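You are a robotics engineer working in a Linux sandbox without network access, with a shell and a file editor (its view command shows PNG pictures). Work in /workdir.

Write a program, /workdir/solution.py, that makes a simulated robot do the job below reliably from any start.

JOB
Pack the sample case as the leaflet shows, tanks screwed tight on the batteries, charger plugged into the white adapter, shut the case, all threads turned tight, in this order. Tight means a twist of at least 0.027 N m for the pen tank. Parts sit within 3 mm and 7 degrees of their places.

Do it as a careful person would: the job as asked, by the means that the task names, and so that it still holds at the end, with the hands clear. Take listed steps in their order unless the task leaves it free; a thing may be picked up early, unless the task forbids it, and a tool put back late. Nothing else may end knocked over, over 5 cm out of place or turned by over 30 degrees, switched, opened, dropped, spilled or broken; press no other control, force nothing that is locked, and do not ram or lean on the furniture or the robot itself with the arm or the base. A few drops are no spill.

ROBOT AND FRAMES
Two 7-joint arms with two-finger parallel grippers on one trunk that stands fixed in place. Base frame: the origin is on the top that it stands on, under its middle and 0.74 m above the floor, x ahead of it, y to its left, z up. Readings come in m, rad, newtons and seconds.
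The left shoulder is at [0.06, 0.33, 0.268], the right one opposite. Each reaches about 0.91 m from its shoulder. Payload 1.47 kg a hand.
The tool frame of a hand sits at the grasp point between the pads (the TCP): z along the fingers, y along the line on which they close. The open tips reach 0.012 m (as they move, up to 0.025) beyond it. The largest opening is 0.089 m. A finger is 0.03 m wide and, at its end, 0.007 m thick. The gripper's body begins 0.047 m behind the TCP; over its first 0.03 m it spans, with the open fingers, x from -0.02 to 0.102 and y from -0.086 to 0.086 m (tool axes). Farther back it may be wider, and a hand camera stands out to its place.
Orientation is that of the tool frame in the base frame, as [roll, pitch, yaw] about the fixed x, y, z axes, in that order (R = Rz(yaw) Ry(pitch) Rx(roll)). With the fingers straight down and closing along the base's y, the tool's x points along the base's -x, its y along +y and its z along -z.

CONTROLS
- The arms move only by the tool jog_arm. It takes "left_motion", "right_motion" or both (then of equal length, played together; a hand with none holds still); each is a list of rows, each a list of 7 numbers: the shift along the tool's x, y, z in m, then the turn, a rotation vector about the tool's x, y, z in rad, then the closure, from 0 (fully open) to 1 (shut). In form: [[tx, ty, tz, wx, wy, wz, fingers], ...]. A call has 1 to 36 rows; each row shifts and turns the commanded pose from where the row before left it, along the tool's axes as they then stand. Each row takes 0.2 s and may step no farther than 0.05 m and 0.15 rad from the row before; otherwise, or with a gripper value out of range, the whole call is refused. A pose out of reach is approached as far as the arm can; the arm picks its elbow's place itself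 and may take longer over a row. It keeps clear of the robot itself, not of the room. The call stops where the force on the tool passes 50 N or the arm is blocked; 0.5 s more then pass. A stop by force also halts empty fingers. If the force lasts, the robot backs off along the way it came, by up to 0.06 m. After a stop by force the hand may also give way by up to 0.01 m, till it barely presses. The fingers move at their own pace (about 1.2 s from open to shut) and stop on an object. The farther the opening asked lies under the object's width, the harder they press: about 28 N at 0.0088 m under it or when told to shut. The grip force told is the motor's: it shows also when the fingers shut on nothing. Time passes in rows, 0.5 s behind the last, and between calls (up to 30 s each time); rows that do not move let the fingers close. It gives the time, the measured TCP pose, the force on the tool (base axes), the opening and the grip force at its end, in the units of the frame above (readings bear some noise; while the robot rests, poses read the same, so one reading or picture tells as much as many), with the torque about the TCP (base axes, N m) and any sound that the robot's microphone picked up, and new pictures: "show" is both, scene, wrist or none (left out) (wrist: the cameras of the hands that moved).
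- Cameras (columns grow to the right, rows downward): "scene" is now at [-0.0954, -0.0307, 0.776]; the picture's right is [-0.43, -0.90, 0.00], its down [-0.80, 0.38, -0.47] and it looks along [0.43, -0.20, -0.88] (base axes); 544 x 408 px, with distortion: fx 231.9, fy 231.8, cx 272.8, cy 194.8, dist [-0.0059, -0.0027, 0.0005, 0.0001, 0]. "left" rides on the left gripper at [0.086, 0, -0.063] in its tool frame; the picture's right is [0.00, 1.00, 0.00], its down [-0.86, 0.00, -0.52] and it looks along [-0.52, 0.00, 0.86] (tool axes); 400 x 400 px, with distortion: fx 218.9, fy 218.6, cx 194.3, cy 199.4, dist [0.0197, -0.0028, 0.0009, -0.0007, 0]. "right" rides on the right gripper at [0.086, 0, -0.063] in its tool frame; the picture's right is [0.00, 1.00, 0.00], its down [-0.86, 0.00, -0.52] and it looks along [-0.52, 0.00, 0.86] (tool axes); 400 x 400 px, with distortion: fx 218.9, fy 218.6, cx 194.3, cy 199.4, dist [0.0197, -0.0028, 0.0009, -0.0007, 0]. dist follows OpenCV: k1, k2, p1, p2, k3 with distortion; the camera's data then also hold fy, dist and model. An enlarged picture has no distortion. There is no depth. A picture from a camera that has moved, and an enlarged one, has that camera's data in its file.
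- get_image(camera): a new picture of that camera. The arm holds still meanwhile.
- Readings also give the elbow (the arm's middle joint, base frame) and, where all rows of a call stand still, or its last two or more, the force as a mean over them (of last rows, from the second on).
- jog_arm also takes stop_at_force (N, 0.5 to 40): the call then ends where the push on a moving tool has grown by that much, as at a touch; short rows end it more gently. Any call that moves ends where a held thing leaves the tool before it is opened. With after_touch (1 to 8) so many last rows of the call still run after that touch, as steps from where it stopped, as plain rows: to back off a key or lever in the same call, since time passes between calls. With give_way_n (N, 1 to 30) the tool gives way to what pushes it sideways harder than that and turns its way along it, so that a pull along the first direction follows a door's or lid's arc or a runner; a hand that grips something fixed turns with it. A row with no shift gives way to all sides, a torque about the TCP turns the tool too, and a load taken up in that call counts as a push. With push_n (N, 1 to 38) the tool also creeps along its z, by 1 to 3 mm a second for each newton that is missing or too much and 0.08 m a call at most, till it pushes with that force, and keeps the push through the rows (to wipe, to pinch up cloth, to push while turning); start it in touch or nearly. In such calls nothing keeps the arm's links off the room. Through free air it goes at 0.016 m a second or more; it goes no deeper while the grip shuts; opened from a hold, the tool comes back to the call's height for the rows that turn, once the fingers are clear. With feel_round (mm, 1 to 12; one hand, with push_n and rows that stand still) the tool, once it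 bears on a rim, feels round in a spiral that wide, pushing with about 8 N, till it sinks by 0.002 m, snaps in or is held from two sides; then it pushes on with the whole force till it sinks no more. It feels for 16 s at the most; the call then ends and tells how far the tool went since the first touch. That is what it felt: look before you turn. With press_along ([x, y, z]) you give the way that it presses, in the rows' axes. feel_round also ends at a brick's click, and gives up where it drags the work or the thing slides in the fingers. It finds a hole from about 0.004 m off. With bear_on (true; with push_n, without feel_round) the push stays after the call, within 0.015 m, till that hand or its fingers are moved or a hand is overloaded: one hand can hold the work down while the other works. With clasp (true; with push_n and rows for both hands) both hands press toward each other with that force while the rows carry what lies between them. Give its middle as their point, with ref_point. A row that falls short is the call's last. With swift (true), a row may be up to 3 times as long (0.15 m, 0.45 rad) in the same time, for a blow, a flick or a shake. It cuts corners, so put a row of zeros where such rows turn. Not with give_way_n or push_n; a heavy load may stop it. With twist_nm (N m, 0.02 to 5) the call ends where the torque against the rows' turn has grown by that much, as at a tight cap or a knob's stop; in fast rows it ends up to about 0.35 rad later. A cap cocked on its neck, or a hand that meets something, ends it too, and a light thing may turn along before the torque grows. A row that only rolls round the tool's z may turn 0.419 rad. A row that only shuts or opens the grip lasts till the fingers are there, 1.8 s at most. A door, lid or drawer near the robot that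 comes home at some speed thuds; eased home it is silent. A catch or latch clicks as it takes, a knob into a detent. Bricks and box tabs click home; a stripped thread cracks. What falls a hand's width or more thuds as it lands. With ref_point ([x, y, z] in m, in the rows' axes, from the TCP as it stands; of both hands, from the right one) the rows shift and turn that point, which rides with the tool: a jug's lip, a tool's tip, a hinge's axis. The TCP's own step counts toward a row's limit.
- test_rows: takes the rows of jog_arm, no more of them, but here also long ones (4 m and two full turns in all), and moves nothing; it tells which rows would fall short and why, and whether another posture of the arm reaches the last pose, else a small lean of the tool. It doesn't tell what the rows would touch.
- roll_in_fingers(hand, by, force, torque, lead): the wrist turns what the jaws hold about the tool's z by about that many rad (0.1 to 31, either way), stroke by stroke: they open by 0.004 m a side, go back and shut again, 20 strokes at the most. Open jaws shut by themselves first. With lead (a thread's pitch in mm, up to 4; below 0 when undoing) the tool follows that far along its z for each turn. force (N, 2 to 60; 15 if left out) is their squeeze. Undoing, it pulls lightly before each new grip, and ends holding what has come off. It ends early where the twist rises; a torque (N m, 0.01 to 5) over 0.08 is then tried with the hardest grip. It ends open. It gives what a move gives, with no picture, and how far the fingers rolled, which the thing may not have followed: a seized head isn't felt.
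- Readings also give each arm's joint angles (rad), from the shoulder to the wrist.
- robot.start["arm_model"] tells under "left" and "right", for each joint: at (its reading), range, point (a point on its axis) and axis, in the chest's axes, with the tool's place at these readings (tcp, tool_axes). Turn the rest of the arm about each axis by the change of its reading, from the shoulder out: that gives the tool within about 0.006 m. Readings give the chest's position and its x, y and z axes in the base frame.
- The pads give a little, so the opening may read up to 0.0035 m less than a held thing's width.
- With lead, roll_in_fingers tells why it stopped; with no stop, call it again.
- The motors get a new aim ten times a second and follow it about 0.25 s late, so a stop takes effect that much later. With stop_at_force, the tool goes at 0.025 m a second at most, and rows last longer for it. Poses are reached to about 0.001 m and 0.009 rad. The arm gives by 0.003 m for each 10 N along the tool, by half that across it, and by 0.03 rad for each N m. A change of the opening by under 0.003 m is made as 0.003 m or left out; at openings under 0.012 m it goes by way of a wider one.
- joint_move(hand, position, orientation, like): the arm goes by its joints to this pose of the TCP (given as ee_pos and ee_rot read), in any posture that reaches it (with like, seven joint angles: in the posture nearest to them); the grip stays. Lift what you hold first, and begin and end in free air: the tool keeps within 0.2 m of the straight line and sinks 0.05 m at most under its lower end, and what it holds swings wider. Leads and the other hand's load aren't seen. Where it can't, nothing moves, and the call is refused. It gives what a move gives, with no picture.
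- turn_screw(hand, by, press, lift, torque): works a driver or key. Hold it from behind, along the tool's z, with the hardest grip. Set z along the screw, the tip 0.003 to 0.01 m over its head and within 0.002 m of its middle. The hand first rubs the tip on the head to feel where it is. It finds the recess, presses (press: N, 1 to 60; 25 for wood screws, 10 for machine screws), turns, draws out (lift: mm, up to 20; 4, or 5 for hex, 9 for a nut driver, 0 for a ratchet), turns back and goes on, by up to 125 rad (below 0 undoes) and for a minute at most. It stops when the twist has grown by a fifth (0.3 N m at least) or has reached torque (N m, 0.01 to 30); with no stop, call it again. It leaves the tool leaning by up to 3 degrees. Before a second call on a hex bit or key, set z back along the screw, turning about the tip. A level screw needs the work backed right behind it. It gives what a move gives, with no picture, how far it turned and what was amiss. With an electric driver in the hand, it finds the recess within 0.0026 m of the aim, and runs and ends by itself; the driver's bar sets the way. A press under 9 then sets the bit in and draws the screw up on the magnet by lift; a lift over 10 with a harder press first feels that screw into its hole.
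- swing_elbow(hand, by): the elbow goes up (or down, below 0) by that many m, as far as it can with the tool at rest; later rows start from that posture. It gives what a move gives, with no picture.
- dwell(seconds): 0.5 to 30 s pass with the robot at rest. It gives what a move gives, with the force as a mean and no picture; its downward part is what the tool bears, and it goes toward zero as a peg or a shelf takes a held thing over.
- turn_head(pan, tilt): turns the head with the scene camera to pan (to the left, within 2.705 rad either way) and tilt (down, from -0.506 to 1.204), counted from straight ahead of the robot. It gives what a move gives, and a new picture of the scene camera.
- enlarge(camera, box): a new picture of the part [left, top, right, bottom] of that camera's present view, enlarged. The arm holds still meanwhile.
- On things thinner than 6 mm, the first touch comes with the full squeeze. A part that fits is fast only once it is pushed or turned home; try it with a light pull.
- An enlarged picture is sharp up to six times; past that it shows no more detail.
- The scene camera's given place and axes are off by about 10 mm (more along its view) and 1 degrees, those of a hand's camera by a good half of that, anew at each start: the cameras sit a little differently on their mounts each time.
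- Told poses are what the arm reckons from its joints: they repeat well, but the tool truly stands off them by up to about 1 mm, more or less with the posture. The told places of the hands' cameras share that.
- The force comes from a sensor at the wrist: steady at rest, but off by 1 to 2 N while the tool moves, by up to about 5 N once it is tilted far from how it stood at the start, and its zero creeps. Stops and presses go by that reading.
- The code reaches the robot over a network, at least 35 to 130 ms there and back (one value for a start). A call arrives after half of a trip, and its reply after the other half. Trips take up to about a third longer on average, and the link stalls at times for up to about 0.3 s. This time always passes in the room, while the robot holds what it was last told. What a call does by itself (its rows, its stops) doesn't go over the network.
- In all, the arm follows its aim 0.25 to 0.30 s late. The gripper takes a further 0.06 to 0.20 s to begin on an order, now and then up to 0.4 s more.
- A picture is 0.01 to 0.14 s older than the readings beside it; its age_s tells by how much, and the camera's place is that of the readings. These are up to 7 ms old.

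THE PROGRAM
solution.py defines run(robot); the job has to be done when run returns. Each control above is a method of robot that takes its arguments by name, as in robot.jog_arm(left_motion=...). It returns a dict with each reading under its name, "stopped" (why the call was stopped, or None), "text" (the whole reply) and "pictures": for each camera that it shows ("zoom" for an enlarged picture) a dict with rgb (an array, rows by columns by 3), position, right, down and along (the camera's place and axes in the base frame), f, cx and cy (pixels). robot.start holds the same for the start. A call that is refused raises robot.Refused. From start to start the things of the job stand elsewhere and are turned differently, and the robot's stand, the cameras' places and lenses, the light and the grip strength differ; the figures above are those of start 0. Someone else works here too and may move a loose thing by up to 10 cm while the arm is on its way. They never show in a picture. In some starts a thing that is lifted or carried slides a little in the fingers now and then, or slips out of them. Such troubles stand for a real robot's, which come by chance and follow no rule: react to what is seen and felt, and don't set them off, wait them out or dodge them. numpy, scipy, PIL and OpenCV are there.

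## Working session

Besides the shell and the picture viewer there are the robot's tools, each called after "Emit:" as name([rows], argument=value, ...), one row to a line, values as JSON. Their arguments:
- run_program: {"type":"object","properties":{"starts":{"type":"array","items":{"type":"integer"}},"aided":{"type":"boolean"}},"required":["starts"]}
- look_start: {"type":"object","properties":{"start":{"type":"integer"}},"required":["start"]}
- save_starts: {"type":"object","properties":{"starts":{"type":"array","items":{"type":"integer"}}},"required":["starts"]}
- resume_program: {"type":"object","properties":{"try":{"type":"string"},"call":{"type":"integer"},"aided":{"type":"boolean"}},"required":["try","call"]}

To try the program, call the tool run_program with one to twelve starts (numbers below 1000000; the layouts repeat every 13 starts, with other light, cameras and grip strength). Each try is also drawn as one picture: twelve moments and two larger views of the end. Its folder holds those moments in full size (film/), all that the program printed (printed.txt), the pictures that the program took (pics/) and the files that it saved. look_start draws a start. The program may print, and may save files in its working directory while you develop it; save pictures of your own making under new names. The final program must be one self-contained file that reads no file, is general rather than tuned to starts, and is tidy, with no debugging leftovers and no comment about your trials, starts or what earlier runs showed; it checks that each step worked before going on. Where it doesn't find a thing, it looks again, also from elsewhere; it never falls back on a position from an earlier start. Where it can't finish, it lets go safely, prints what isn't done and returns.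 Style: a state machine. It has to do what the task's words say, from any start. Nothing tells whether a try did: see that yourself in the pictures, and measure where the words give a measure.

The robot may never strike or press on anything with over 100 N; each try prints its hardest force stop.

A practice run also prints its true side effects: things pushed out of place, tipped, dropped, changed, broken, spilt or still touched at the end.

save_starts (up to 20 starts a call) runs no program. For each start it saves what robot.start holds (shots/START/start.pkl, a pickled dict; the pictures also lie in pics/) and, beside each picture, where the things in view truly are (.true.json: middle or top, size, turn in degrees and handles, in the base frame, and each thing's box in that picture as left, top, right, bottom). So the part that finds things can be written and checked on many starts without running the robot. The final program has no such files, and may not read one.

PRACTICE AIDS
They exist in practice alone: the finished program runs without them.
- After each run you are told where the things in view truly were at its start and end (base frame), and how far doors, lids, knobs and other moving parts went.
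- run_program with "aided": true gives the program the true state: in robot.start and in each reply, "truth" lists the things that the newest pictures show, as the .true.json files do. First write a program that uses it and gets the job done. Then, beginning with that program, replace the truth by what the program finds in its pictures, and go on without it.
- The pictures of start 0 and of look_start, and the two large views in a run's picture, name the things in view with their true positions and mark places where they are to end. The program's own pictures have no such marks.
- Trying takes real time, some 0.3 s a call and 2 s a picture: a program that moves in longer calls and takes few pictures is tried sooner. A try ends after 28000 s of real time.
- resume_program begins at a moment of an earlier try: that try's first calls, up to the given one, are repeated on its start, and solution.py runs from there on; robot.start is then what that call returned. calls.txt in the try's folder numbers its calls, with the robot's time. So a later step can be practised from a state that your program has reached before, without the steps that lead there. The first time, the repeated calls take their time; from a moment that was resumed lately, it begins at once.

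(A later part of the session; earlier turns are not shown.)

```bash
cd /workdir && cat src/h_cell.py src/h_finder.py
```

```text
# ---------------------------------------------------------------- the work cell

LID_LENGTH, LID_THICKNESS = 0.178, 0.022
LID = Shape([("black", 0, ring(125, 11, 0), 178, ring(125, 11, 0))])
# Postures in which a hand waits low over the table, and one in which the empty left arm leaves the most room.
PARKING = {"left": (-0.29, -0.31, 0.53, 2.53, 0.2, 0.9, 0.09), "right": (-0.6, 0.25, -0.33, 1.95, 0.1, 0.96, -0.98)}
OUT_OF_THE_WAY = (1.16, 0.1, -1.05, 1.45, 0.1, 1.6, 0.1)


class Cell:
    """The robot, its hands, and what is known of the case and the parts."""

    def __init__(self, robot):
        self.robot, self.readings, self.sounds = robot, dict(robot.start), []
        self.hands = {side: Hand(self, side) for side in ("left", "right")}
        self.items = make_parts()
        self.case, self.case_known, self.lid_angle, self.racks = None, False, None, {}

    def call(self, control, **arguments):
        try:
            reply = getattr(self.robot, control)(**arguments)
        except self.robot.Refused as refusal:
            raise Refusal(f"{control} was refused: {refusal}") from refusal
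        self.readings.update(reply)
        self.sounds += [reply["heard"]] if "heard" in reply else []
        return reply

    @property
    def parts(self):
        """The items to pack, and the parts that are still to be joined to them."""
        return self.items + [item.mate for item in self.items if item.mate]

    def holder(self, part):
        return next((hand for hand in self.hands.values() if hand.part is part), None)

    def whereabouts(self):
        """The pose of each part whose place is known."""
        resting = {part: self.case @ part.seat if part.packed else part.pose for part in self.parts if part.known}
        return resting | {hand.part: hand.held for hand in self.hands.values() if hand.part}

    def lid(self, angle):
        """The lid's frame: from the hinge, x along it and z out through its top."""
        return self.case @ shift(HINGE_X) @ turn(y=-angle)

    def lid_boxes(self):
        """Boxes round the lid, or round all places where it may stand."""
        if self.case is None:
            return [(shift(0.2, -0.24, 0.1), (0.1, 0.18, 0.112))]
        angles = np.array([72, 81, 90, 99]) * DEG if self.lid_angle is None else [self.lid_angle]
        return [(self.lid(angle) @ shift(0.09, 0, 0.011), (0.093, 0.126, 0.014)) for angle in angles]

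    def lies_behind_lid(self, part):
        stray = not (part.on_rack or part.packed or self.holder(part))
        return stray and box_distance(self.case @ shift(HINGE_X - 0.07), (0.07, 0.16, 0.1), part.centre) < 0

    def floors(self):
        return [TABLE] + ([] if self.case is None else [(self.case @ shift(z=-0.01), (0.09, 0.126, 0.01))])

    def clutter(self, but=None):
        """Balls round the racks and the parts that rest, but for one part and the rack that it lies on."""
        racks = [balls for part, balls in self.racks.items() if not (part is but and part.on_rack)]
        return np.vstack([NO_LOAD] + racks + [part.shape.balls(pose) for part, pose in self.whereabouts().items()
                                              if part is not but and not self.holder(part)])

    def screen(self, but=None, margin=0.8 * MM, depth=np.inf):
        """A function of an eye and points: which sight lines meet a finger, or a held or packed part.

        A part up to the given depth behind a point counts too, as it spoils the contrast there.
        """
        things = [(part.shape, inv(pose)) for part, pose in self.whereabouts().items()
                  if part is not but and (part.packed or self.holder(part))]
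        fingers = [(hand.tool, hand.opening) for hand in self.hands.values()]

        def hidden(eye, points):
            reach = np.linalg.norm(points - eye, axis=1) + depth
            behind = [hidden_by_fingers(tool, opening, eye, points, margin) for tool, opening in fingers]
            behind += [shape.cast(apply(to_shape, eye), apply(to_shape, points), margin)[0] < reach
                       for shape, to_shape in things]
            return np.any(behind, 0)
        return hidden

    def measure_case(self, picture):
        outline = case_outline(self.screen(margin=2 * MM))
        level = shift(*self.case[:2, 3], FOAM_TOP) @ turn(z=heading(self.case[:3, 0]))
        moves, case, share = np.eye(6)[[0, 1, 5]] * [[2 * MM], [2 * MM], [DEG]], level, 0.0
        if len(outline(picture, level)[0]) > 40:
            score = contrast_score(picture, *outline(picture, level), 1.5 * MM)
            start = search(score, lattice(level, moves, (5, 5, 3)), moves)[0][0]
            case, share = fit([(picture, outline)], start, [0.01, 0.01, 0.001, 0.003, 0.003, 0.1], 2 * MM)
        unmoved = self.case_known and np.abs(offset(level, case) / ([2.5 * MM] * 3 + [DEG] * 3)).max() < 1
        self.note("case", share, offset(level, case) * [1e3, 1e3, 1e3, 57, 57, 57])
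        self.case_known = share > (0.55 if unmoved else 0.75)
        if not self.case_known:
            raise Trouble("the case is not where it was")
        self.case = case

    def check_case(self, hand):
        self.measure_case(hand.look(apply(self.case, FOAM_POINTS)))

    def measure_resting(self, part, view):
        pose, merit = locate(part.shape, part.pose, [view], *ON_ITS_LEVEL)
        self.note("resting", part.name, merit, offset(part.pose @ shift(*part.shape.middle), part.alike(pose, part.pose) @ shift(*part.shape.middle)) * [1e3, 1e3, 1e3, 57, 57, 57])
        part.known = merit > FAIR_MERIT
        if part.known:
            part.level_known = np.linalg.norm(apply(pose, part.shape.middle) - part.centre) < 6.5 * MM
            part.pose = part.alike(pose, part.pose)
        if not (part.known and part.level_known):
            raise Trouble(f"the {part.name} is not where it was")

    def view_of(self, hand, part, margin=0.018):
        """A close picture of a resting part, and what hides things in it."""
        return hand.look(part.shape.points(part.pose), margin), self.screen(part)

    def follow_slide(self, picture, holder, outline, axes, spread, counts):
        """The pose of a held part and the share of its outline found; it may have slid by up to counts steps."""
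        views, held = [(picture, outline)], holder.held
        pivot = apply(inv(holder.hold), (0, 0, finger_tip(holder.opening) - 0.008))
        pose, share = fit(views, held, spread, 1.5 * MM, axes, pivot=pivot)
        self.note("   still", share, offset(holder.hold @ shift(*pivot), inv(holder.tool) @ pose @ shift(*pivot)) * [1e3, 1e3, 1e3, 57, 57, 57])
        if share < 0.8 and len(outline(picture, held)[0]) >= 8:
            steps = np.array([1.2 * MM] * 3 + [3 * DEG] * 3)
            leeway = np.maximum(spread, steps * counts / 4)
            score = contrast_score(picture, *outline(picture, held), 0.7 * MM)
            for start in (held, *search_near(score, held, steps, counts, pivot, axes)[0][:2]):
                slid, slid_share = fit(views, start, leeway, 1.5 * MM, axes, held, pivot)
                if slid_share > max(share + 0.12, 0.55):
                    pose, share = slid, slid_share
                    self.note("   slid", slid_share, offset(holder.hold @ shift(*pivot), inv(holder.tool) @ slid @ shift(*pivot)) * [1e3, 1e3, 1e3, 57, 57, 57])
        return pose, share

    def measure_held(self, hand, picture):
        """Find how a part lies in the camera's own hand, across the line of sight. Its cross edges show a slide."""
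        shape, between_pads = hand.part.shape, hand.tool[:3, 1]
        outline = shape_outline(shape, self.screen(hand.part, depth=0), ("cream",))

        def crosswise(picture, pose):
            points, across, brighter = outline(picture, pose)
            keep = np.abs(across @ hand.hold[1, :3]) < 0.75
            return points[keep], across[keep], brighter[keep]

        middle = hand.held @ shift(*shape.middle)
        sight = unit(middle[:3, 3] - picture.eye)
        axes = frame((0, 0, 0), np.cross(between_pads, sight), sight)[:3, :3]
        pose, share = self.follow_slide(picture, hand, crosswise, axes, [MM, 0.1 * MM, MM, 0.001, 0.01, 0.001],
                                        (7, 0, 0, 0, 0, 0))
        pose, whole = fit([(picture, outline)], pose, [0.01 * MM, 0.3 * MM, 0.01 * MM, 0.005, 0.0002, 0.005], MM, axes,
                          pivot=shape.middle)
        slide, swing = offset(middle, pose @ shift(*shape.middle)).reshape(2, 3)
        self.note("held", hand.part.name, share, whole, np.r_[slide @ axes / MM, swing @ axes / DEG])
        if max(share, whole) > 0.45:
            seen = np.r_[slide - (slide @ sight) * sight, (swing @ sight) * sight]
            hand.hold = inv(hand.tool) @ nudge(middle, seen) @ shift(*-shape.middle)

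    def sight(self, picture, holder):
        """The pose of a part in the other hand.

        The two arms do not reckon places quite alike, so only a plain slide between the pads is taken into the hold.
        """
        outline, between_pads = shape_outline(holder.part.shape, self.screen(holder.part), ()), holder.tool[:3, 1]
        pose, share = self.follow_slide(picture, holder, outline, holder.tool[:3, :3], [MM] * 3 + [0.01, 0.02, 0.01],
                                        (7, 0, 7, 0, 4, 0))
        self.note("sight", holder.part.name, share, offset(holder.held, pose) * [1e3, 1e3, 1e3, 57, 57, 57])
        if share < 0.45:
            raise Trouble(f"the {holder.part.name} is not made out from the other hand")
        pose = holder.part.alike(pose, holder.held)
        sideways, change = unit(np.cross(between_pads, pose[:3, 3] - picture.eye)), offset(holder.held, pose)
        slide, swing = change[:3] @ sideways, change[3:] @ between_pads
        if abs(slide) > 2 * MM or abs(swing) > 2 * DEG:
            holder.hold = inv(holder.tool) @ nudge(holder.held, np.r_[slide * sideways, swing * between_pads])
            self.note("   adopted", slide / MM, swing / DEG)
        return pose

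    def check_hold(self, hand):
        self.measure_held(hand, hand.look(hand.part.shape.points(hand.held), 0.012))


# ---------------------------------------------------------------- finding things

# Where a camera looks (x, y), and toward which side it stands back from there (degrees). Four views cover the work.
VIEWS = [(0.29, -0.25, 0), (0.24, -0.55, 0), (0.26, 0.05, 0), (0.28, 0.2, -30), (0.13, -0.25, 150), (0.13, -0.17, 120),
         (0.28, -0.06, 35), (0.28, -0.42, -35), (0.28, -0.7, 30), (0.33, -0.1, -20)]
VIEW_MARGIN = 0.02
# How far ahead both hands work most easily.
EASY_REACH = 0.33
# Roughly the level on which a stray part rests: among the racks, and on the foam or in it.
STRAY_LEVEL, STRAY_LEVEL_IN_CASE = 0.008, 0.021


class Finder:
    """Searches pictures for the case, its lid, the parts and bare table."""

    def __init__(self, cell):
        self.cell, self.table = cell, work_grid(5 * MM, 0.0)
        self.bare = np.zeros(len(self.table), bool)

    def missing(self):
        return [part for part in self.cell.parts if not part.known]

    def lid_hides(self, eye, points):
        ways = points + np.linspace(0, 0.8, 20)[:, None, None] * (eye - points)
        return (box_distance(*self.cell.lid_boxes()[-1], ways) < 0).any(0) & self.cell.case_known

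    def look_at(self, point, distances, toward, slants, swings=(0, -20, 20)):
        """Bring a camera to look at a point; that of an empty hand rather than a full one, else that of the nearer."""
        nearer = "left" if point[1] > -0.08 else "right"
        for hand in sorted(self.cell.hands.values(), key=lambda hand: (hand.part is not None, hand.side != nearer)):
            tools = [hand.viewing(point, distance, toward + swing * DEG, slant * DEG)
                     for distance in distances for slant in slants for swing in swings]
            choices = [[tool] for tool in tools if not self.lid_hides((tool @ hand.mount)[:3, 3], np.array([point]))[0]]
            planner = hand.planner(FULL_OPENING, other_parked=True)
            if any(planner.postures(poses, VIEW_MARGIN) for poses in choices):
                hand.other.park()
                if hand.part is None:
                    hand.open_to(FULL_OPENING)
                hand.reach(choices, VIEW_MARGIN)
                return hand
        raise NoWay("no camera gets to the place")

    def visit(self, x, y, toward):
        """An overview and what hides things in it. The case is sought in it at once if its place is not known."""
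        picture = self.look_at((x, y, RACK_HEIGHT), (0.31, 0.35), toward * DEG, (30, 40)).overview()
        if not self.cell.case_known:
            self.find_case(picture)
        hidden = self.cell.screen(margin=2 * MM)
        self.note_bare(picture, hidden)
        return picture, hidden

    def find_case(self, picture):
        cell, before = self.cell, self.cell.case
        places = work_grid(5 * MM, FOAM_TOP)
        tones = picture.sample(picture.tones, picture.pixels(places)[None])[0]
        greyish = (np.abs(np.diff(tones)).max(1) < 0.1) & (np.abs(tones.mean(1)) < 0.7)
        places = places[greyish & picture.shows(picture.pixels(places))]
        if not len(places):
            return
        score = contrast_score(picture, FOAM_POINTS[::7], FOAM_ACROSS[::7], FOAM_BRIGHTER[::7], 4 * MM)
        moves = np.eye(6)[[0, 1, 5]] * [[3 * MM], [3 * MM], [2 * DEG]]
        poses = spread_out(places, [turn(z=yaw * DEG) for yaw in range(-72, 73, 4)])
        cell.case = search(score, poses, moves, 20)[0][0]
        try:
            cell.measure_case(picture)
            if before is None:
                self.read_tags(picture)
            cell.lid_angle = None
        except Trouble:
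            cell.case, cell.case_known = before, False

    def read_tags(self, picture):
        """Give each bottle and pen the pocket that bears its colour; the last of a kind gets the one that is left."""
        def agreement(colour, x, y):
            spots = apply(self.cell.case, np.array([(x + dx, y + dy, 0) for dx in (-2, 0, 2) for dy in (-1, 1)]) * MM)
            return picture.sample(picture.likeness(colour), picture.pixels(spots)[None]).mean()

        def agreements(rows):
            return sorted(agreement(colour, BOTTLE_TAG_X, y) for colour, y in zip(BOTTLE_COLOURS, rows))

        bottle_rows = max(itertools.permutations(BOTTLE_ROWS), key=lambda rows: sum(agreements(rows)))
        pen_rows = sorted(PEN_ROWS, key=lambda x: agreement("purple", x, PEN_TAG_Y))
        self.cell.note("tags", np.array(agreements(bottle_rows)), np.array([agreement("purple", x, PEN_TAG_Y) for x in pen_rows]), bottle_rows, pen_rows)
        if agreements(bottle_rows)[1] < 0.1:
            raise Trouble("the tags cannot be read")
        seats = {f"{colour} bottle": placed_at(-8.5, y, -0.2, 180) for colour, y in zip(BOTTLE_COLOURS, bottle_rows)}
        seats |= {f"{colour} battery": placed_at(x, -31, -0.75, 90) for colour, x in zip(PEN_COLOURS, pen_rows)}
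        for item in self.cell.items:
            item.seat = seats.get(item.name, item.seat)

    def find_lid(self):
        """Measure how far the lid stands open, from the outline of its free end."""
        cell, angles = self.cell, np.arange(-2, 112) * DEG

        def agreement(angle):
            pose = cell.lid(angle) @ shift(z=LID_THICKNESS / 2)
            points, across, colours = LID.outline(apply(inv(pose), picture.eye), 5 * MM)
            seen = (points[:, 0] > LID_LENGTH / 3) & ~picture.conceals(apply(pose, points), hidden)
            brighter = np.where(colours[1] == "outside", 1, -1)
            score = contrast_score(picture, points[seen], across[seen], brighter[seen], 2 * MM)
            return score(pose[None])[0] if seen.sum() > 30 else 0.0

        for swing in (0, 25, -25):
            toward = heading(cell.case[:3, 0]) + swing * DEG
            hand = self.look_at(apply(cell.lid(75 * DEG), (0.12, 0, 0)), (0.28, 0.33), toward, (25, 35))
            picture, hidden = hand.look(), cell.screen(margin=2 * MM)
            scores = [agreement(angle) for angle in angles]
            cell.note("lid at", angles[np.argmax(scores)] / DEG, max(scores))
            if max(scores) > 0.35:
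                cell.lid_angle = angles[np.argmax(scores)]
                return
        cell.case_known = False
        raise Trouble("the lid is not made out")

    def note_bare(self, picture, hidden):
        """The table is bare where it looks smooth and has its usual tint, which is yellower than the boards."""
        pixels = picture.pixels(self.table)[None]
        sharp, soft = (picture.sample(cv2.GaussianBlur(picture.tones, (0, 0), blur), pixels)[0] for blur in (2, 5))
        likely = (np.abs(sharp - soft).max(1) < 0.035) & (sharp[:, 0] - sharp[:, 2] > 0.15)
        likely &= ~picture.conceals(self.table, hidden) & (self.table[:, 0] < WORK_AREA[1, 0] + 0.03)
        if likely.any():
            tints = np.diff(sharp)
            self.bare |= likely & (np.abs(tints - np.median(tints[likely], 0)).max(1) < 0.08)

    def resting_places(self, part, stance, near, yaws=range(0, 360, 45), count=10):
        """Poses in a stance on bare table, at a few spots well apart; first those that are near and in easy reach."""
        borders, clutter = cKDTree(self.table[~self.bare, :2]), self.cell.clutter(part)

        def roomy(points):
            return np.minimum(borders.query(points[:, :2])[0], ball_distance(clutter, points)) > 0.032

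        inside = ((self.table[:, :2] > WORK_AREA[0]) & (self.table[:, :2] < WORK_AREA[1])).all(1)
        spots = self.table[inside & roomy(self.table)]
        spots = spots[np.argsort(np.linalg.norm(spots[:, :2] - near[:2], axis=1) + np.abs(spots[:, 0] - EASY_REACH))]
        while len(spots) and count:
            poses = [shift(*spots[0]) @ turn(z=yaw * DEG) @ part.shape.resting(stance) for yaw in yaws]
            poses = [pose for pose in poses if roomy(part.shape.balls(pose)[:, :3]).all()]
            yield from poses
            spots = spots[np.linalg.norm(spots - spots[0], axis=1) > (0.06 if poses else 0.01)]
            count -= bool(poses)

    def find_parts(self, views, least_merit, on_racks=False):
        """Look for all that is missing; the parts with strong colours first, as they rule places out for the others."""
        for part in sorted(self.missing(), key=lambda part: (part.colour in SHADES, -part.shape.size[0])):
            stances = [raised(part.stances()[0], part.height) @ shift(*-part.shape.middle)]
            if not on_racks:
                part.shape = COIL if part.shape is RACKED_COIL else part.shape
                stances = [part.shape.resting(stance) for stance in part.stances()]
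            found = [candidate for view in views for stance in stances
                     for hunch in self.hunches(*view, part, stance, on_racks)
                     for candidate in self.examine([view], part, hunch, ON_ITS_LEVEL)]
            self.cell.note("find", part.name, np.array(sorted([f[0] for f in found])[::-1][:5]))
            merit, pose = likeliest(part, found)
            if merit > least_merit:
                part.pose, part.known, part.level_known, part.on_rack = pose, True, on_racks, on_racks
                if on_racks:
                    self.cell.racks[part] = part.rack()

    def vacant(self, places):
        """Which places are not taken up by a part that is known."""
        return np.all([np.ones(len(places), bool)] + [part.shape.distance(pose, places) > 4 * MM
                                                      for part, pose in self.cell.whereabouts().items()], 0)

    def open_places(self, picture, hidden, height, on_racks):
        """Vacant points at a height over the ground's rough level, shown by the picture and not behind the lid."""
        cell, places = self.cell, work_grid(3 * MM, height + (0 if on_racks else STRAY_LEVEL))
        places = places[picture.shows(picture.pixels(places), 8)]
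        free = ~hidden(picture.eye, places)
        if cell.case_known:
            in_case = box_distance(cell.case, (0.09, 0.126, 0.05), places) < 0
            places[in_case, 2] += STRAY_LEVEL_IN_CASE - STRAY_LEVEL
            free &= ~(in_case & on_racks) & ~self.lid_hides(picture.eye, places)
        return places[free & self.vacant(places)]

    def hunches(self, picture, hidden, part, stance, on_racks, count=4):
        """The poses, well apart, at which the colours of a part in this stance roughly agree with the picture."""
        middle = apply(stance, part.shape.middle)
        places = self.open_places(picture, hidden, middle[2], on_racks)
        if not len(places):
            return
        likeness = picture.likeness(part.colour).astype(np.float32)
        blobs = cv2.GaussianBlur(likeness, (0, 0), 4) - cv2.GaussianBlur(likeness, (0, 0), 25)
        pixels = picture.pixels(places + 0.007 * UP).astype(int).clip(0, picture.size - 1)
        places = places[np.argsort(-blobs[pixels[:, 1], pixels[:, 0]])[:1500]]
        yaws = [0] if part.is_round and on_end(stance) else range(0, 360, 12)
        poses = spread_out(places - middle, [turn(z=yaw * DEG) @ stance for yaw in yaws])
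        score = colour_score(picture, part.shape, apply(inv(stance), 0.3 * UP), 2.5 * MM)
        values, middles = in_batches(score, poses), apply(poses, part.shape.middle)
        for _ in range(count):
            best = values.argmax()
            if values[best] < 0.25:
                return
            yield poses[best]
            values[np.linalg.norm(middles - middles[best], axis=1) < 0.02] = 0

    def examine(self, views, part, hunch, freedom):
        """A hunch made exact, with either end ahead: its merit, how plainly its mark shows, and its pose."""
        for start in (hunch,) if on_end(hunch) and len(views) == 1 else (hunch, part.reversed(hunch)):
            pose, merit = locate(part.shape, start, views, *freedom)
            middle = apply(pose, part.shape.middle)
            if len(views) == 1:
                concealed = views[0][0].conceals(part.shape.points(pose), views[0][1]).mean()
                doubts = sum(np.linalg.norm(spot - middle) < 0.035 for spot in part.doubts)
                merit = merit * min(1.2 - concealed, 1) * 0.5 ** doubts
            if self.vacant(middle[None])[0]:
                marked = max(mark_contrast(picture, part, pose) for picture, _ in views)
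                yield merit, marked, part.alike(pose, start)

    def pinpoint(self, part):
        """Two close views, one slanting and one steep, tell how a stray part lies; else the spot is doubted."""
        swings, views = (0, -45, 45, -90, 90, -135, 135), []
        part.doubts.append(part.centre)
        try:
            for slants in ((40, 32), (3, 10, 18)):
                hand = self.look_at(part.centre, (0.18, 0.24, 0.32), 0.0, slants, swings)
                views.append(self.cell.view_of(hand, part, 0.03))
        finally:
            part.known = False
        found = [candidate for hunch in self.deep_hunches(views, part)
                 for candidate in self.examine(views, part, hunch, ANYHOW)]
        merit, pose = likeliest(part, found)
        self.cell.note("pinpoint", np.array(sorted([f[0] for f in found])[::-1][:4]), merit, *([] if pose is None else [apply(pose, part.shape.middle) / MM, pose[:3, 0]]))
        if merit < (FAIR_MERIT + GOOD_MERIT) / 2:
            raise Trouble(f"the {part.name} is not made out where it seemed to be")
        part.pose, part.known, part.level_known, part.on_rack = pose, True, True, False
        part.doubts.pop()

    def deep_hunches(self, views, part, count=4):
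        """The part's rough pose, and the best hunches of any leaning in the last view, at depths that suit all."""
        (picture, hidden), shape, ranked = views[-1], part.shape, []
        rolls = (0,) if part.is_round else (0, 45, 90, 135)
        leanings = [turn(y=pitch * DEG) @ turn(x=roll * DEG) for pitch in (0, 25, -25, 55, -55) for roll in rolls]
        for leaning in leanings + [UPRIGHT, inv(UPRIGHT)]:
            for hunch in self.hunches(picture, hidden, part, shape.resting(leaning), False, 2):
                sight = apply(hunch, shape.middle) - picture.eye
                poses = spread_out(np.outer(np.arange(-18, 25, 3) * MM, sight / sight[2]), [hunch])
                values = agreement(shape, hunch, views, 2.5 * MM)(poses)
                ranked.append((values.max(), poses[values.argmax()]))
        return [part.pose] + [pose for _, pose in sorted(ranked, key=lambda entry: -entry[0])[:count]]


def likeliest(part, candidates):
    """The merit and pose of the best candidate; the part's mark has a say in which way round it lies."""
    if not candidates:
        return 0.0, None
    ranked = sorted(candidates, key=lambda candidate: -candidate[0])
    best, ends = ranked[0][2], {}
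    for merit, marked, pose in ranked:
        alignment = pose[:3, 0] @ best[:3, 0]
        if abs(alignment) > 0.8 and np.linalg.norm(apply(pose - best, part.shape.middle)) < 0.01:
            ends.setdefault(alignment > 0, (merit + 0.5 * marked, merit, pose))
    return max(ends.values(), key=lambda end: end[0])[1:]


def mark_contrast(picture, part, pose):
    """How plainly a part's mark shows, from 0 to 1. One that faces away, or is on a standing side, tells nothing."""
    if part.mark is None:
        return 0.0
    spot, facing, step, breadth, plain = map(np.array, part.mark)
    if angle_between(facing, apply(inv(pose), picture.eye) - spot) > 78 * DEG or on_end(pose) and facing[2]:
        return 0.35
    ways = 0.3 * step, breadth / 2 * unit(np.cross(facing, step))
    cross = spot + np.vstack([np.outer(np.linspace(-1, 1, 9), way) for way in ways])
    pixels = picture.pixels(apply(pose, [cross, cross - step, cross + step]))
    mark, *sides = picture.sample(picture.tones, pixels).mean(2)
    contrast = np.abs(np.clip(mark, np.min(sides, 0), np.max(sides, 0)) - mark)
    return min(np.percentile(contrast, 85) / plain, 1)
```

```bash
cd /workdir && cat src/i_handling.py src/j_pens.py
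```

```text
# ---------------------------------------------------------------- picking and placing

LIFT = 0.05
PLAY = 0.004
LEAST_EFFORT, GOOD_COST, FAIR_COST = 0.3, 4.0, 8.0


def effort(hand, grip, pose, load=NO_LOAD):
    """How awkward it is for a hand to come down with a grip on a part at this pose; infinite where it cannot."""
    tool, planner = pose @ grip.pose, hand.planner(grip.width + 2 * PLAY, load, other_parked=True)
    found = planner.postures([raised(tool, LIFT), tool], CHOICE_MARGIN)
    return found[0][0] if found else np.inf


def from_above(tool):
    return tool[2, 2] < -np.cos(66 * DEG)


def squeeze(cell, part, tool, width):
    """How far the fingers would cut into other things as they shut on a part."""
    clutter, fingers = cell.clutter(part), finger_balls(width + 2 * PLAY)
    centres, rounding = apply(tool, fingers[:, :3]), 3 * MM
    plates = [tool @ shift(0, side * (width / 2 + 0.0055), finger_tip(width) - 0.015) for side in (1, -1)]
    gaps = [box_distance(plate, np.array([0.016, 0.0055, 0.015]) - rounding, clutter[:, :3]) - rounding - clutter[:, 3]
            for plate in plates]
    gaps += [box_distance(*box, centres) - fingers[:, 3] for box in cell.floors()]
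    return -np.concatenate(gaps).min(initial=0)


def taking_effort(hand, part, grip, pose):
    """The effort to take a part; it is greater where the fingers find little room or have failed before."""
    tool = pose @ grip.pose
    if not from_above(tool):
        return np.inf
    failures = sum(close_by(tool, failure, 0.012, 15 * DEG) for failure in part.failures)
    return effort(hand, grip, pose) + (squeeze(hand.cell, part, tool, grip.width) / (1.5 * MM)) ** 2 + 4 * failures


def bringing_effort(hand, part, grip, goals):
    load = part.shape.balls(inv(grip.pose))
    return sum(effort(hand, grip, goal, load) for goal in goals)


def choose_grip(hands, part, pose, goals):
    """The cost, hand, grip and pose of the best way to take a part and bring it to each of the goals.

    A part that looks the same when it is rolled may be taken as if it were.
    """
    best = np.inf, None, None, None
    rolls = (0, 45, -45, 90, -90, 135, -135, 180) if part.stands else (0,) if part.is_round else (0, 180)
    for grip, hand in itertools.product(part.grips, hands):
        cost = grip.drawback + 0.5 * hands.index(hand)
        if cost + LEAST_EFFORT < best[0]:
            cost += bringing_effort(hand, part, grip, goals)
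        for roll in rolls:
            rolled, total = pose @ turn(x=roll * DEG), cost + 1.5 * abs(roll) * DEG * part.stands
            if total + LEAST_EFFORT < best[0]:
                total += taking_effort(hand, part, grip, rolled)
                best = min(best, (total, hand, grip, rolled), key=lambda option: option[0])
    return best


def choose_detour(finder, hands, part, takers, goals):
    """The hand, grip and resting place that bring a part nearer to where a taker has a fitting grip on it."""
    def next_cost(rest):
        if part.uprightness(rest) == 1:
            return choose_grip(takers, part, rest, goals)[0]
        return min((2 * taking_effort(hand, part, grip, rest) for grip, stance in part.spare_grips(rest)
                    for hand in hands if part.uprightness(stance) > part.uprightness(rest)), default=np.inf)

    options = [(grip.drawback + 2 * (grip.width > 0.05) + taking_effort(hand, part, grip, part.pose)
                - 3 * part.uprightness(stance), hand, grip, stance)
               for grip, stance in part.spare_grips(part.pose) for hand in hands]
    options = sorted((option for option in options if np.isfinite(option[0])), key=lambda option: option[0])
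    for (_, hand, grip, stance), limit in itertools.product(options[:8], (GOOD_COST, FAIR_COST)):
        for rest in finder.resting_places(part, stance, part.centre):
            if bringing_effort(hand, part, grip, [rest]) < limit / 2 and next_cost(rest) < limit:
                return hand, grip, rest
    return None


def pick(cell, hand, part, grip, set_down=None):
    hand.other.park()
    hand.open_to(grip.width + 2 * PLAY)
    part.failures.append(part.pose @ grip.pose)
    hand.reach([[raised(part.pose @ grip.pose, LIFT), part.pose @ grip.pose]], load=NO_LOAD)
    cell.measure_resting(part, cell.view_of(hand, part))
    tool = part.pose @ grip.pose
    hand.move(raised(tool, 0.025))
    hand.settle(raised(tool, 0.02), (0, 0, 0.02), 0.6 * MM)
    part.level_known = False
    if hand.move(raised(hand.aim, -0.02), 0.025, stop_at_force=6):
        if hand.tool[2, 3] - tool[2, 3] > 3 * MM:
            raise Trouble(f"the {hand.side} hand met something on its way to the {part.name}")
        hand.move(raised(hand.aim, MM))
    hand.grasp(part, part.pose, grip.width)
    part.level_known, hand.set_down = True, set_down
    part.failures.pop()
    lift(hand)


def lift(hand):
    hand.move(raised(hand.aim, LIFT), 0.05)
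    hand.entry = hand.aim


def put_down(cell, hand, goals):
    """Lower the held part at the first of the poses that can be reached, until it rests there."""
    part, tools = hand.part, (goal @ inv(hand.hold) for goal in goals)
    hand.other.park()
    goal = hand.reach([raised(tool, LIFT), tool] for tool in tools if from_above(tool))[1] @ hand.hold
    cell.check_hold(hand)
    tool = goal @ inv(hand.hold)
    hand.creep(raised(tool, 0.012), "the table")
    if not hand.move(raised(tool, -0.008), 0.006, stop_at_force=3):
        raise Trouble(f"the {part.name} found no rest")
    hand.release(PLAY)
    part.pose, part.level_known = goal, True
    part.known = part.shape.size[0] < 0.05 or not on_end(goal)
    lift(hand)


def finger_depth(cell, hand, tool):
    """How deep the finger tips would be in the foam at this pose, where it has no opening for them."""
    corners = [(x, side * (hand.opening / 2 + 0.0035), finger_tip(hand.opening) - 0.004)
               for x in (-0.012, 0.012) for side in (-1, 1)]
    corners = apply(inv(cell.case) @ tool, corners)
    return np.max(0.004 - corners[in_pockets(corners) == 0, 2], initial=0)


def place(cell, hand):
    """Lower the held part into its pocket; where it bears on the rim, try a little to the sides."""
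    part = hand.part
    hand.other.park()
    tool = cell.case @ part.seat @ inv(hand.hold)
    hand.reach([[raised(tool, LIFT), tool]])
    depth = FOAM_TOP - part.shape.points(cell.case @ part.seat)[:, 2].min()
    cell.check_case(hand)
    seat = cell.case @ part.seat
    for height in (depth + 0.012, depth + 0.003):
        cell.check_hold(hand)
        hand.creep(raised(seat @ inv(hand.hold), height), "the case")
    tool, middle = seat @ inv(hand.hold), apply(hand.hold, part.shape.middle)
    ahead = unit(seat[:3, 2 if part.stands else 0] * (1, 1, 0))
    for forth, aside in ((0, 0), (1, 0), (-1, 0), (0, 1), (0, -1), (2, 0), (-2, 0)):
        hand.settle(shift(*0.8 * MM * (forth * ahead + aside * np.cross(UP, ahead))) @ raised(tool, height), middle)
        hand.move(raised(hand.aim, -height - MM), 0.008, stop_at_force=4)
        short = (apply(hand.tool, middle) - apply(tool, middle))[2]
        cell.note("seat", part.name, (apply(hand.tool, middle) - apply(tool, middle)) @ cell.case[:3, :3] / MM, hand.read("wrist_force"), "fd", finger_depth(cell, hand, tool) / MM)
        if short < max(0.55 * depth, min(finger_depth(cell, hand, tool) + MM, depth - 3 * MM)):
            hand.release(2.5 * MM)
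            part.packed = True
            lift(hand)
            hand.open_to(hand.opening + 0.035)
            return check_seat(cell, hand.look(part.shape.points(seat), 0.012), part)
    raise Trouble(f"the {part.name} does not go into its pocket")


def check_seat(cell, picture, part):
    """Make sure that a part lies in its pocket; if it does not, it counts as still to be found and packed."""
    seat, screen = cell.case @ part.seat, cell.screen(part)

    def hidden(eye, points):
        return screen(eye, points) | (points[:, 2] < seat[2, 3] - part.seat[2, 3] - 1.5 * MM)

    pose, share = fit([(picture, shape_outline(part.shape, hidden))], seat,
                      [2 * MM, 2 * MM, 0.05 * MM, 0.002, 0.002, 0.04], 2 * MM, pivot=part.shape.middle)
    error = offset(seat @ shift(*part.shape.middle), pose @ shift(*part.shape.middle))
    cell.note("seated", part.name, 0, share, error[:3] @ cell.case[:3, :3] / MM, error[3:] @ cell.case[:3, :3] / DEG)
    if share < 0.3 or np.linalg.norm(error[:3]) > 4 * MM or angle_between(pose[:3, 0], seat[:3, 0]) > 7 * DEG:
        part.packed = part.known = False
        raise Trouble(f"the {part.name} does not lie in its pocket")


# ---------------------------------------------------------------- screwing a tank on a battery

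# Where the hands meet: the pose of the thread, with the pen's axis rising toward the left hand.
MEETINGS = [shift(x, y, 0.1) @ turn(z=90 * DEG) @ turn(y=-35 * DEG) for x, y in ((0.34, 0), (0.37, 0), (0.38, -0.1))]
MOUTHPIECE = 0.009
# The left hand on a tank's mouthpiece, its z along the tank and its camera to one side.
END_GRIP = shift(0.0487 + finger_tip(MOUTHPIECE)) @ frame((0, 0, 0), (0, 1, 0), (-1, 0, 0))
CAMERA_SWEEP = np.array([(0.093 * np.cos(angle), 0.093 * np.sin(angle), -0.075, 0.021) for angle in SIDES[::3]])
FIRST_TURN = 3.0
GIVE_PER_NEWTON = 0.7 * MM
THREAD_PITCH_MM = 0.5
TIGHT_NM = 0.05


class PenShop:
    """The right hand holds a battery, the left hand screws a tank on it."""

    def __init__(self, cell):
        self.cell, self.left, self.right = cell, cell.hands["left"], cell.hands["right"]

    def meet(self, swing):
        """The right hand presents its part, and the left hand lines up behind it with room to roll by an angle."""
        left, right = self.left, self.right
        left.park()
        for meeting in MEETINGS:
            try:
                right.reach([[meeting @ inv(right.hold)]], ROUTE_MARGIN)
                self.cell.check_hold(right)
                goal = right.held @ END_GRIP
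                poses = [goal @ shift(z=-0.03), goal, goal @ turn(z=swing / 2), goal @ turn(z=swing)]
                return left.reach([poses], 4 * MM, load=CAMERA_SWEEP if swing else NO_LOAD)
            except NoWay:
                continue
        raise Trouble("the hands find no place to meet")

    def reach_mouthpiece(self):
        """Bring the left fingers round the mouthpiece of what the right hand holds; gives that thing's pose."""
        left, right = self.left, self.right
        left.open_to(0.04)
        self.meet(FIRST_TURN if right.part.loose else 0.0)
        left.creep(right.held @ END_GRIP @ shift(z=-0.005), "the mouthpiece")
        pose = self.cell.sight(left.look(TANK.points(right.held), 0.012), right)
        left.open_to(MOUTHPIECE + 2 * PLAY)
        left.settle(pose @ END_GRIP, apply(inv(END_GRIP), (0.05, 0, 0)))
        return pose

    def hand_over(self):
        left, right = self.left, self.right
        pose = self.reach_mouthpiece()
        left.grasp(right.part, pose, MOUTHPIECE)
        right.release(0.008)
        right.move(right.aim @ shift(z=-0.04))
        left.entry, right.entry = left.aim, right.aim
        left.hold = aligned(left.hold, inv(END_GRIP))
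        self.cell.check_hold(left)

    def joined_pose(self):
        """Where the left hand has to bring the tank; each camera sees the other hand's part from the side."""
        cell, left, right = self.cell, self.left, self.right
        for hand in (left, right):
            cell.check_hold(hand)
        battery_view = left.look(apply(right.held, [(0, 0, 0), (-0.05, 0, 0)]), 0.016)
        tank_view = right.look(apply(left.held, [(0, 0, 0), (0.05, 0, 0)]), 0.016)
        battery, tank = cell.sight(battery_view, right), cell.sight(tank_view, left)
        misfit = combine([(battery_view.eye, left.held, aligned(battery, left.held)),
                          (tank_view.eye, tank, aligned(right.held, tank))])
        self.cell.note("misfit", misfit[:3] @ right.held[:3, :3] / MM, misfit[3:] @ right.held[:3, :3] / DEG)
        return nudge(left.held, misfit)

    def twist(self, angle):
        left = self.left
        left.follow([left.aim @ left.hold @ turn(x=-part) @ inv(left.hold) for part in np.linspace(0, angle, 22)[1:]])

    def strain(self, axis, unloaded, force, steps):
        """Move the tank along the axis until the resting hand is pulled with about this force; gives the pull."""
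        for step in range(steps + 1):
            pull = (self.right.read("wrist_force") - unloaded) @ axis
            self.cell.note("strain", force, pull, (self.left.held[:3, 3] - self.right.held[:3, 3]) @ axis / MM)
            if step == steps or abs(force - pull) < 0.8:
                return pull
            self.left.move(shift(*GIVE_PER_NEWTON * (force - pull) * axis) @ self.left.aim, 0.01)

    def start_thread(self):
        """Set the tank on the battery and turn it until it holds there by itself."""
        left, right = self.left, self.right
        self.meet(FIRST_TURN)
        joined = aligned(right.held, left.held)
        for _ in range(3):
            left.creep(joined @ shift(0.022) @ inv(left.hold), "the battery")
            joined = self.joined_pose()
            if close_by(left.held, joined @ shift(0.022), 2 * MM, 2.5 * DEG):
                break
        axis, unloaded = joined[:3, 0], right.read("wrist_force")
        for aside in np.array([(0, 0), (1, 0), (-1, 0), (0, 1), (0, -1)]) * 1.3 * MM:
            left.settle(joined @ shift(0.006, *aside) @ inv(left.hold), left.hold[:3, 3])
            touched = left.move(shift(*-0.009 * axis) @ left.aim, 0.006, stop_at_force=2.5)
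            self.cell.note("touch", touched, apply(inv(joined), left.held[:3, 3]) / MM, left.read("wrist_force"))
            if touched and (left.held[:3, 3] - joined[:3, 3]) @ axis < 2.8 * MM:
                break
        else:
            raise Trouble("the tank's stud does not go into the battery")
        self.strain(axis, unloaded, -4.0, 3)
        self.twist(FIRST_TURN)
        self.cell.note("turned", apply(inv(joined), left.held[:3, 3]) / MM, left.read("wrist_force"), left.read("ft_torque"))
        holds = self.strain(axis, unloaded, 2.4, 4) > 1.4
        self.strain(axis, unloaded, 0.0, 1)
        if not holds:
            self.twist(-FIRST_TURN)
            raise Trouble("the tank's thread did not take")
        pose = left.held
        left.release(PLAY)
        right.part.join_mate()
        right.part.loose = True
        left.move(aligned(pose, left.tool @ inv(END_GRIP)) @ END_GRIP, 0.02)

    def tighten(self):
        left, pen = self.left, self.right.part
        if np.linalg.norm(left.tool[:3, 3] - (self.right.held @ END_GRIP)[:3, 3]) > 0.008:
            self.reach_mouthpiece()
        for _ in range(5):
            stopped = left.act("roll_in_fingers", hand="left", by=15.0, force=15, torque=TIGHT_NM, lead=THREAD_PITCH_MM)
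            self.cell.note("rolled", self.cell.readings["fingers rolled"], left.opening)
            if stopped and float(self.cell.readings["fingers rolled"]) < 0.3:
                pen.loose = False
                break
        left.open_to(0.025)
        left.move(left.aim @ shift(z=-0.035))
        left.entry = left.aim
        if pen.loose:
            raise Trouble(f"the tank does not get tight on the {pen.name}")


# ---------------------------------------------------------------- plugging the charger in

PLUG_LENGTH = 0.0099
PLUGGING_SPOT = np.array([0.33, 0.24])


def side_views(hand, socket):
    """The poses from which a hand's camera sees the standing adapter's narrow side."""
    across = heading(socket[:3, 1] * np.sign(socket[1, 1]) * -hand.arm.mirror)
    return [[hand.viewing(socket[:3, 3], distance, across + swing * DEG, slant * DEG)]
            for swing in (0, 20, -20, 35, -35) for distance, slant in ((0.26, 55), (0.32, 55), (0.32, 40))]


def standing_places(finder, charger):
    """Poses of the adapter, socket up, at which one hand can plug the charger in while the other one looks on."""
    cell = finder.cell
    ways = [(hand, grip) for hand in cell.hands.values() for grip in charger.grips
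            if np.isfinite(bringing_effort(hand, charger, grip, [cell.case @ charger.seat]))]
    for stand in finder.resting_places(charger.mate, inv(UPRIGHT), PLUGGING_SPOT, (-40, 0, 40)):
        for hand, grip in ways:
            onlooker = hand.other.planner(FULL_OPENING, other_parked=True)
            if (bringing_effort(hand, charger, grip, [stand]) < 1.5
                    and any(onlooker.postures(poses) for poses in side_views(hand.other, stand))):
                yield stand
                break


def sight_plug(cell, hand):
    """Find how the held charger stands to the socket. Its own camera cannot tell its tilt, so both cameras look."""
    adapter, other = hand.part.mate, hand.other
    both = np.vstack([CHARGER.points(hand.held), ADAPTER.points(adapter.pose)])
    side_view = other.look(both, 0.012)
    cell.measure_resting(adapter, (side_view, cell.screen(adapter)))
    if mark_contrast(side_view, adapter, adapter.pose) < 0.3:
        adapter.pose = adapter.reversed(adapter.pose)
        raise Trouble("the adapter stands with its socket down")
    from_side = side_view.eye, cell.sight(side_view, hand), adapter.pose
    own_view = hand.look(both, 0.012)
    cell.measure_held(hand, own_view)
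    cell.measure_resting(adapter, (own_view, cell.screen(adapter)))
    misfit = combine([from_side, (own_view.eye, hand.held, adapter.pose)])
    cell.note("plug misfit", misfit[:3] @ adapter.pose[:3, :3] / MM, misfit[3:] @ adapter.pose[:3, :3] / DEG)
    hand.hold = inv(hand.tool) @ nudge(adapter.pose, -misfit)


def plug_in(cell, hand):
    """Push the held charger down into the adapter, which stands on the table with its socket up."""
    charger, adapter, other = hand.part, hand.part.mate, hand.other
    other.park()
    tool, height = adapter.pose @ inv(hand.hold), 0.013
    hand.reach([[raised(tool, 0.035), tool]])
    cell.measure_resting(adapter, cell.view_of(hand, adapter))
    hand.creep(raised(adapter.pose @ inv(hand.hold), 0.025), "the adapter")
    other.open_to(FULL_OPENING)
    other.reach(side_views(other, adapter.pose), ROUTE_MARGIN)
    sight_plug(cell, hand)
    socket = adapter.pose
    for aside, forth in ((0, 0), (0, 1), (0, -1), (1, 0), (-1, 0), (0, 2), (0, -2)):
        tool = socket @ shift(0, 0.7 * MM * aside, 0.7 * MM * forth) @ inv(hand.hold)
        hand.settle(raised(tool, height), apply(hand.hold, (PLUG_LENGTH, 0, 0)), 0.25 * MM)
        hand.move(raised(hand.aim, 0.004 - height), 0.005, stop_at_force=5)
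        cell.note("entered", apply(inv(socket), hand.held[:3, 3]) / MM, hand.read("wrist_force"))
        if hand.held[2, 3] - socket[2, 3] < PLUG_LENGTH - 1.7 * MM:
            break
    else:
        raise Trouble("the plug does not find the socket")
    cell.sounds.clear()
    for force in (18, 26):
        hand.move(raised(hand.aim, -0.018), 0.008, stop_at_force=force)
        cell.note("pushed", apply(inv(socket), hand.held[:3, 3]) / MM, hand.read("wrist_force"), cell.sounds)
        if cell.sounds or hand.held[2, 3] - socket[2, 3] < MM:
            charger.join_mate()
            return lift(hand)
    raise Trouble("the plug does not go home")


# ---------------------------------------------------------------- the lid

PUSH_POINT = 0.158
LID_ARC = np.r_[111:20:-3, 20:1:-1] * DEG
LOW_LID, ROOMY_LID, WIDE_LID = 72 * DEG, 85 * DEG, 94 * DEG


def open_lid(cell):
    """Ease back a lid that leans over the rear pockets, with the edge of the shut fingers on its rim."""
    def pusher(angle, aside):
        rim = apply(cell.lid(angle), (LID_LENGTH, aside, 0))
        leaning = pointing_down(heading(cell.case[:3, 0]), 105 * DEG - cell.lid_angle)
        return shift(*rim) @ leaning @ shift(0.0155, 0, 0.014 - finger_tip(0))

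    angles = np.r_[cell.lid_angle - 10 * DEG, np.arange(WIDE_LID, cell.lid_angle - 2 * DEG, -1.5 * DEG)[::-1]]
    strokes = [[pusher(angle, aside) for angle in angles] for aside in (0.05, 0.09)]
    hand = cell.hands["left"]
    hand.other.park()
    hand.open_to(0)
    stroke = hand.reach(strokes, walls=ROOM)
    cell.lid_angle, cell.case_known = None, False
    hand.follow(stroke[1:], stop_at_force=6)
    cell.note("opened", hand.read("wrist_force"))
    hand.back_out()


def lid_pusher(cell, angle, lean, aside, gap=0.0):
    """The pose in which a rounded corner of the shut fingers lies on the lid's top, or their edge on its rim."""
    into = max(angle + lean - 90 * DEG, 0)
    standoff = LID_THICKNESS + gap + (0.004 + (LID_LENGTH - PUSH_POINT) * np.sin(into)) / np.cos(into)
    corner = apply(cell.lid(angle), (PUSH_POINT, aside, standoff))
    return shift(*corner) @ pointing_down(heading(cell.case[:3, 0]), lean) @ shift(-0.012, 0, 0.004 - finger_tip(0))


def lid_stroke(cell, lean, aside):
    """The poses from over the lid's back, down behind it and along its arc until it is shut."""
    behind = lid_pusher(cell, cell.lid_angle, lean, aside, 0.018)
    angles = *LID_ARC[LID_ARC < cell.lid_angle], 0.0
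    return [raised(behind, 0.04), behind] + [lid_pusher(cell, angle, lean, aside) for angle in angles]


def choose_lid_stroke(cell):
    """The hand and the stroke that leave the most room; a push near the lid's middle is preferred."""
    options = []
    for hand in cell.hands.values():
        planner = hand.planner(MM, other_parked=True, walls=ROOM)
        for lean, aside in itertools.product(np.array([20, 30, 40]) * DEG, (0, 0.05, 0.1)):
            stroke = lid_stroke(cell, lean, aside)
            options += [(cost + 6 * aside + lean, hand, stroke)
                        for cost, _ in planner.postures(stroke[:2] + stroke[2::4], CHOICE_MARGIN)[:1]]
    return [option[1:] for option in sorted(options, key=lambda option: option[0])]


def get_behind_lid(cell):
    """Bring the shut fingers of a hand to the lid's back; gives the hand and its poses along the lid's arc."""
    for hand, stroke in choose_lid_stroke(cell):
        hand.other.park()
        hand.open_to(0)
        with suppress(NoWay):
            hand.reach([stroke[:2] + stroke[2::4]], walls=ROOM)
            cell.lid_angle = None
            hand.creep(stroke[1], "the back of the lid")
            return hand, stroke[2:]
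    raise Trouble("no hand gets behind the lid")


def lower_lid(cell):
    """Ease the lid forward, so that a hand gets at what has fallen behind it."""
    count = np.sum((LID_ARC < cell.lid_angle) & (LID_ARC > LOW_LID - DEG))
    hand, arc = get_behind_lid(cell)
    hand.follow(arc[:count], stop_at_force=10)
    hand.back_out()


def shut_lid(cell):
    """Ease the lid down along its arc and press it home; the catch is heard and the height is felt."""
    hand, (*arc, shut) = get_behind_lid(cell)
    if not (arc and hand.follow(arc, stop_at_force=10)):
        hand.move(raised(shut, -0.006), 0.008, stop_at_force=10)
    gap = hand.tool[2, 3] - shut[2, 3]
    cell.note("lid", hand.side, apply(inv(cell.case), shut[:3, 3]), gap / MM, cell.sounds, hand.read("wrist_force"))
    lift(hand)
    if abs(gap) > 2.5 * MM or not any("click" in sound for sound in cell.sounds):
        raise Trouble("the lid did not shut")
    cell.lid_angle = 0.0
```

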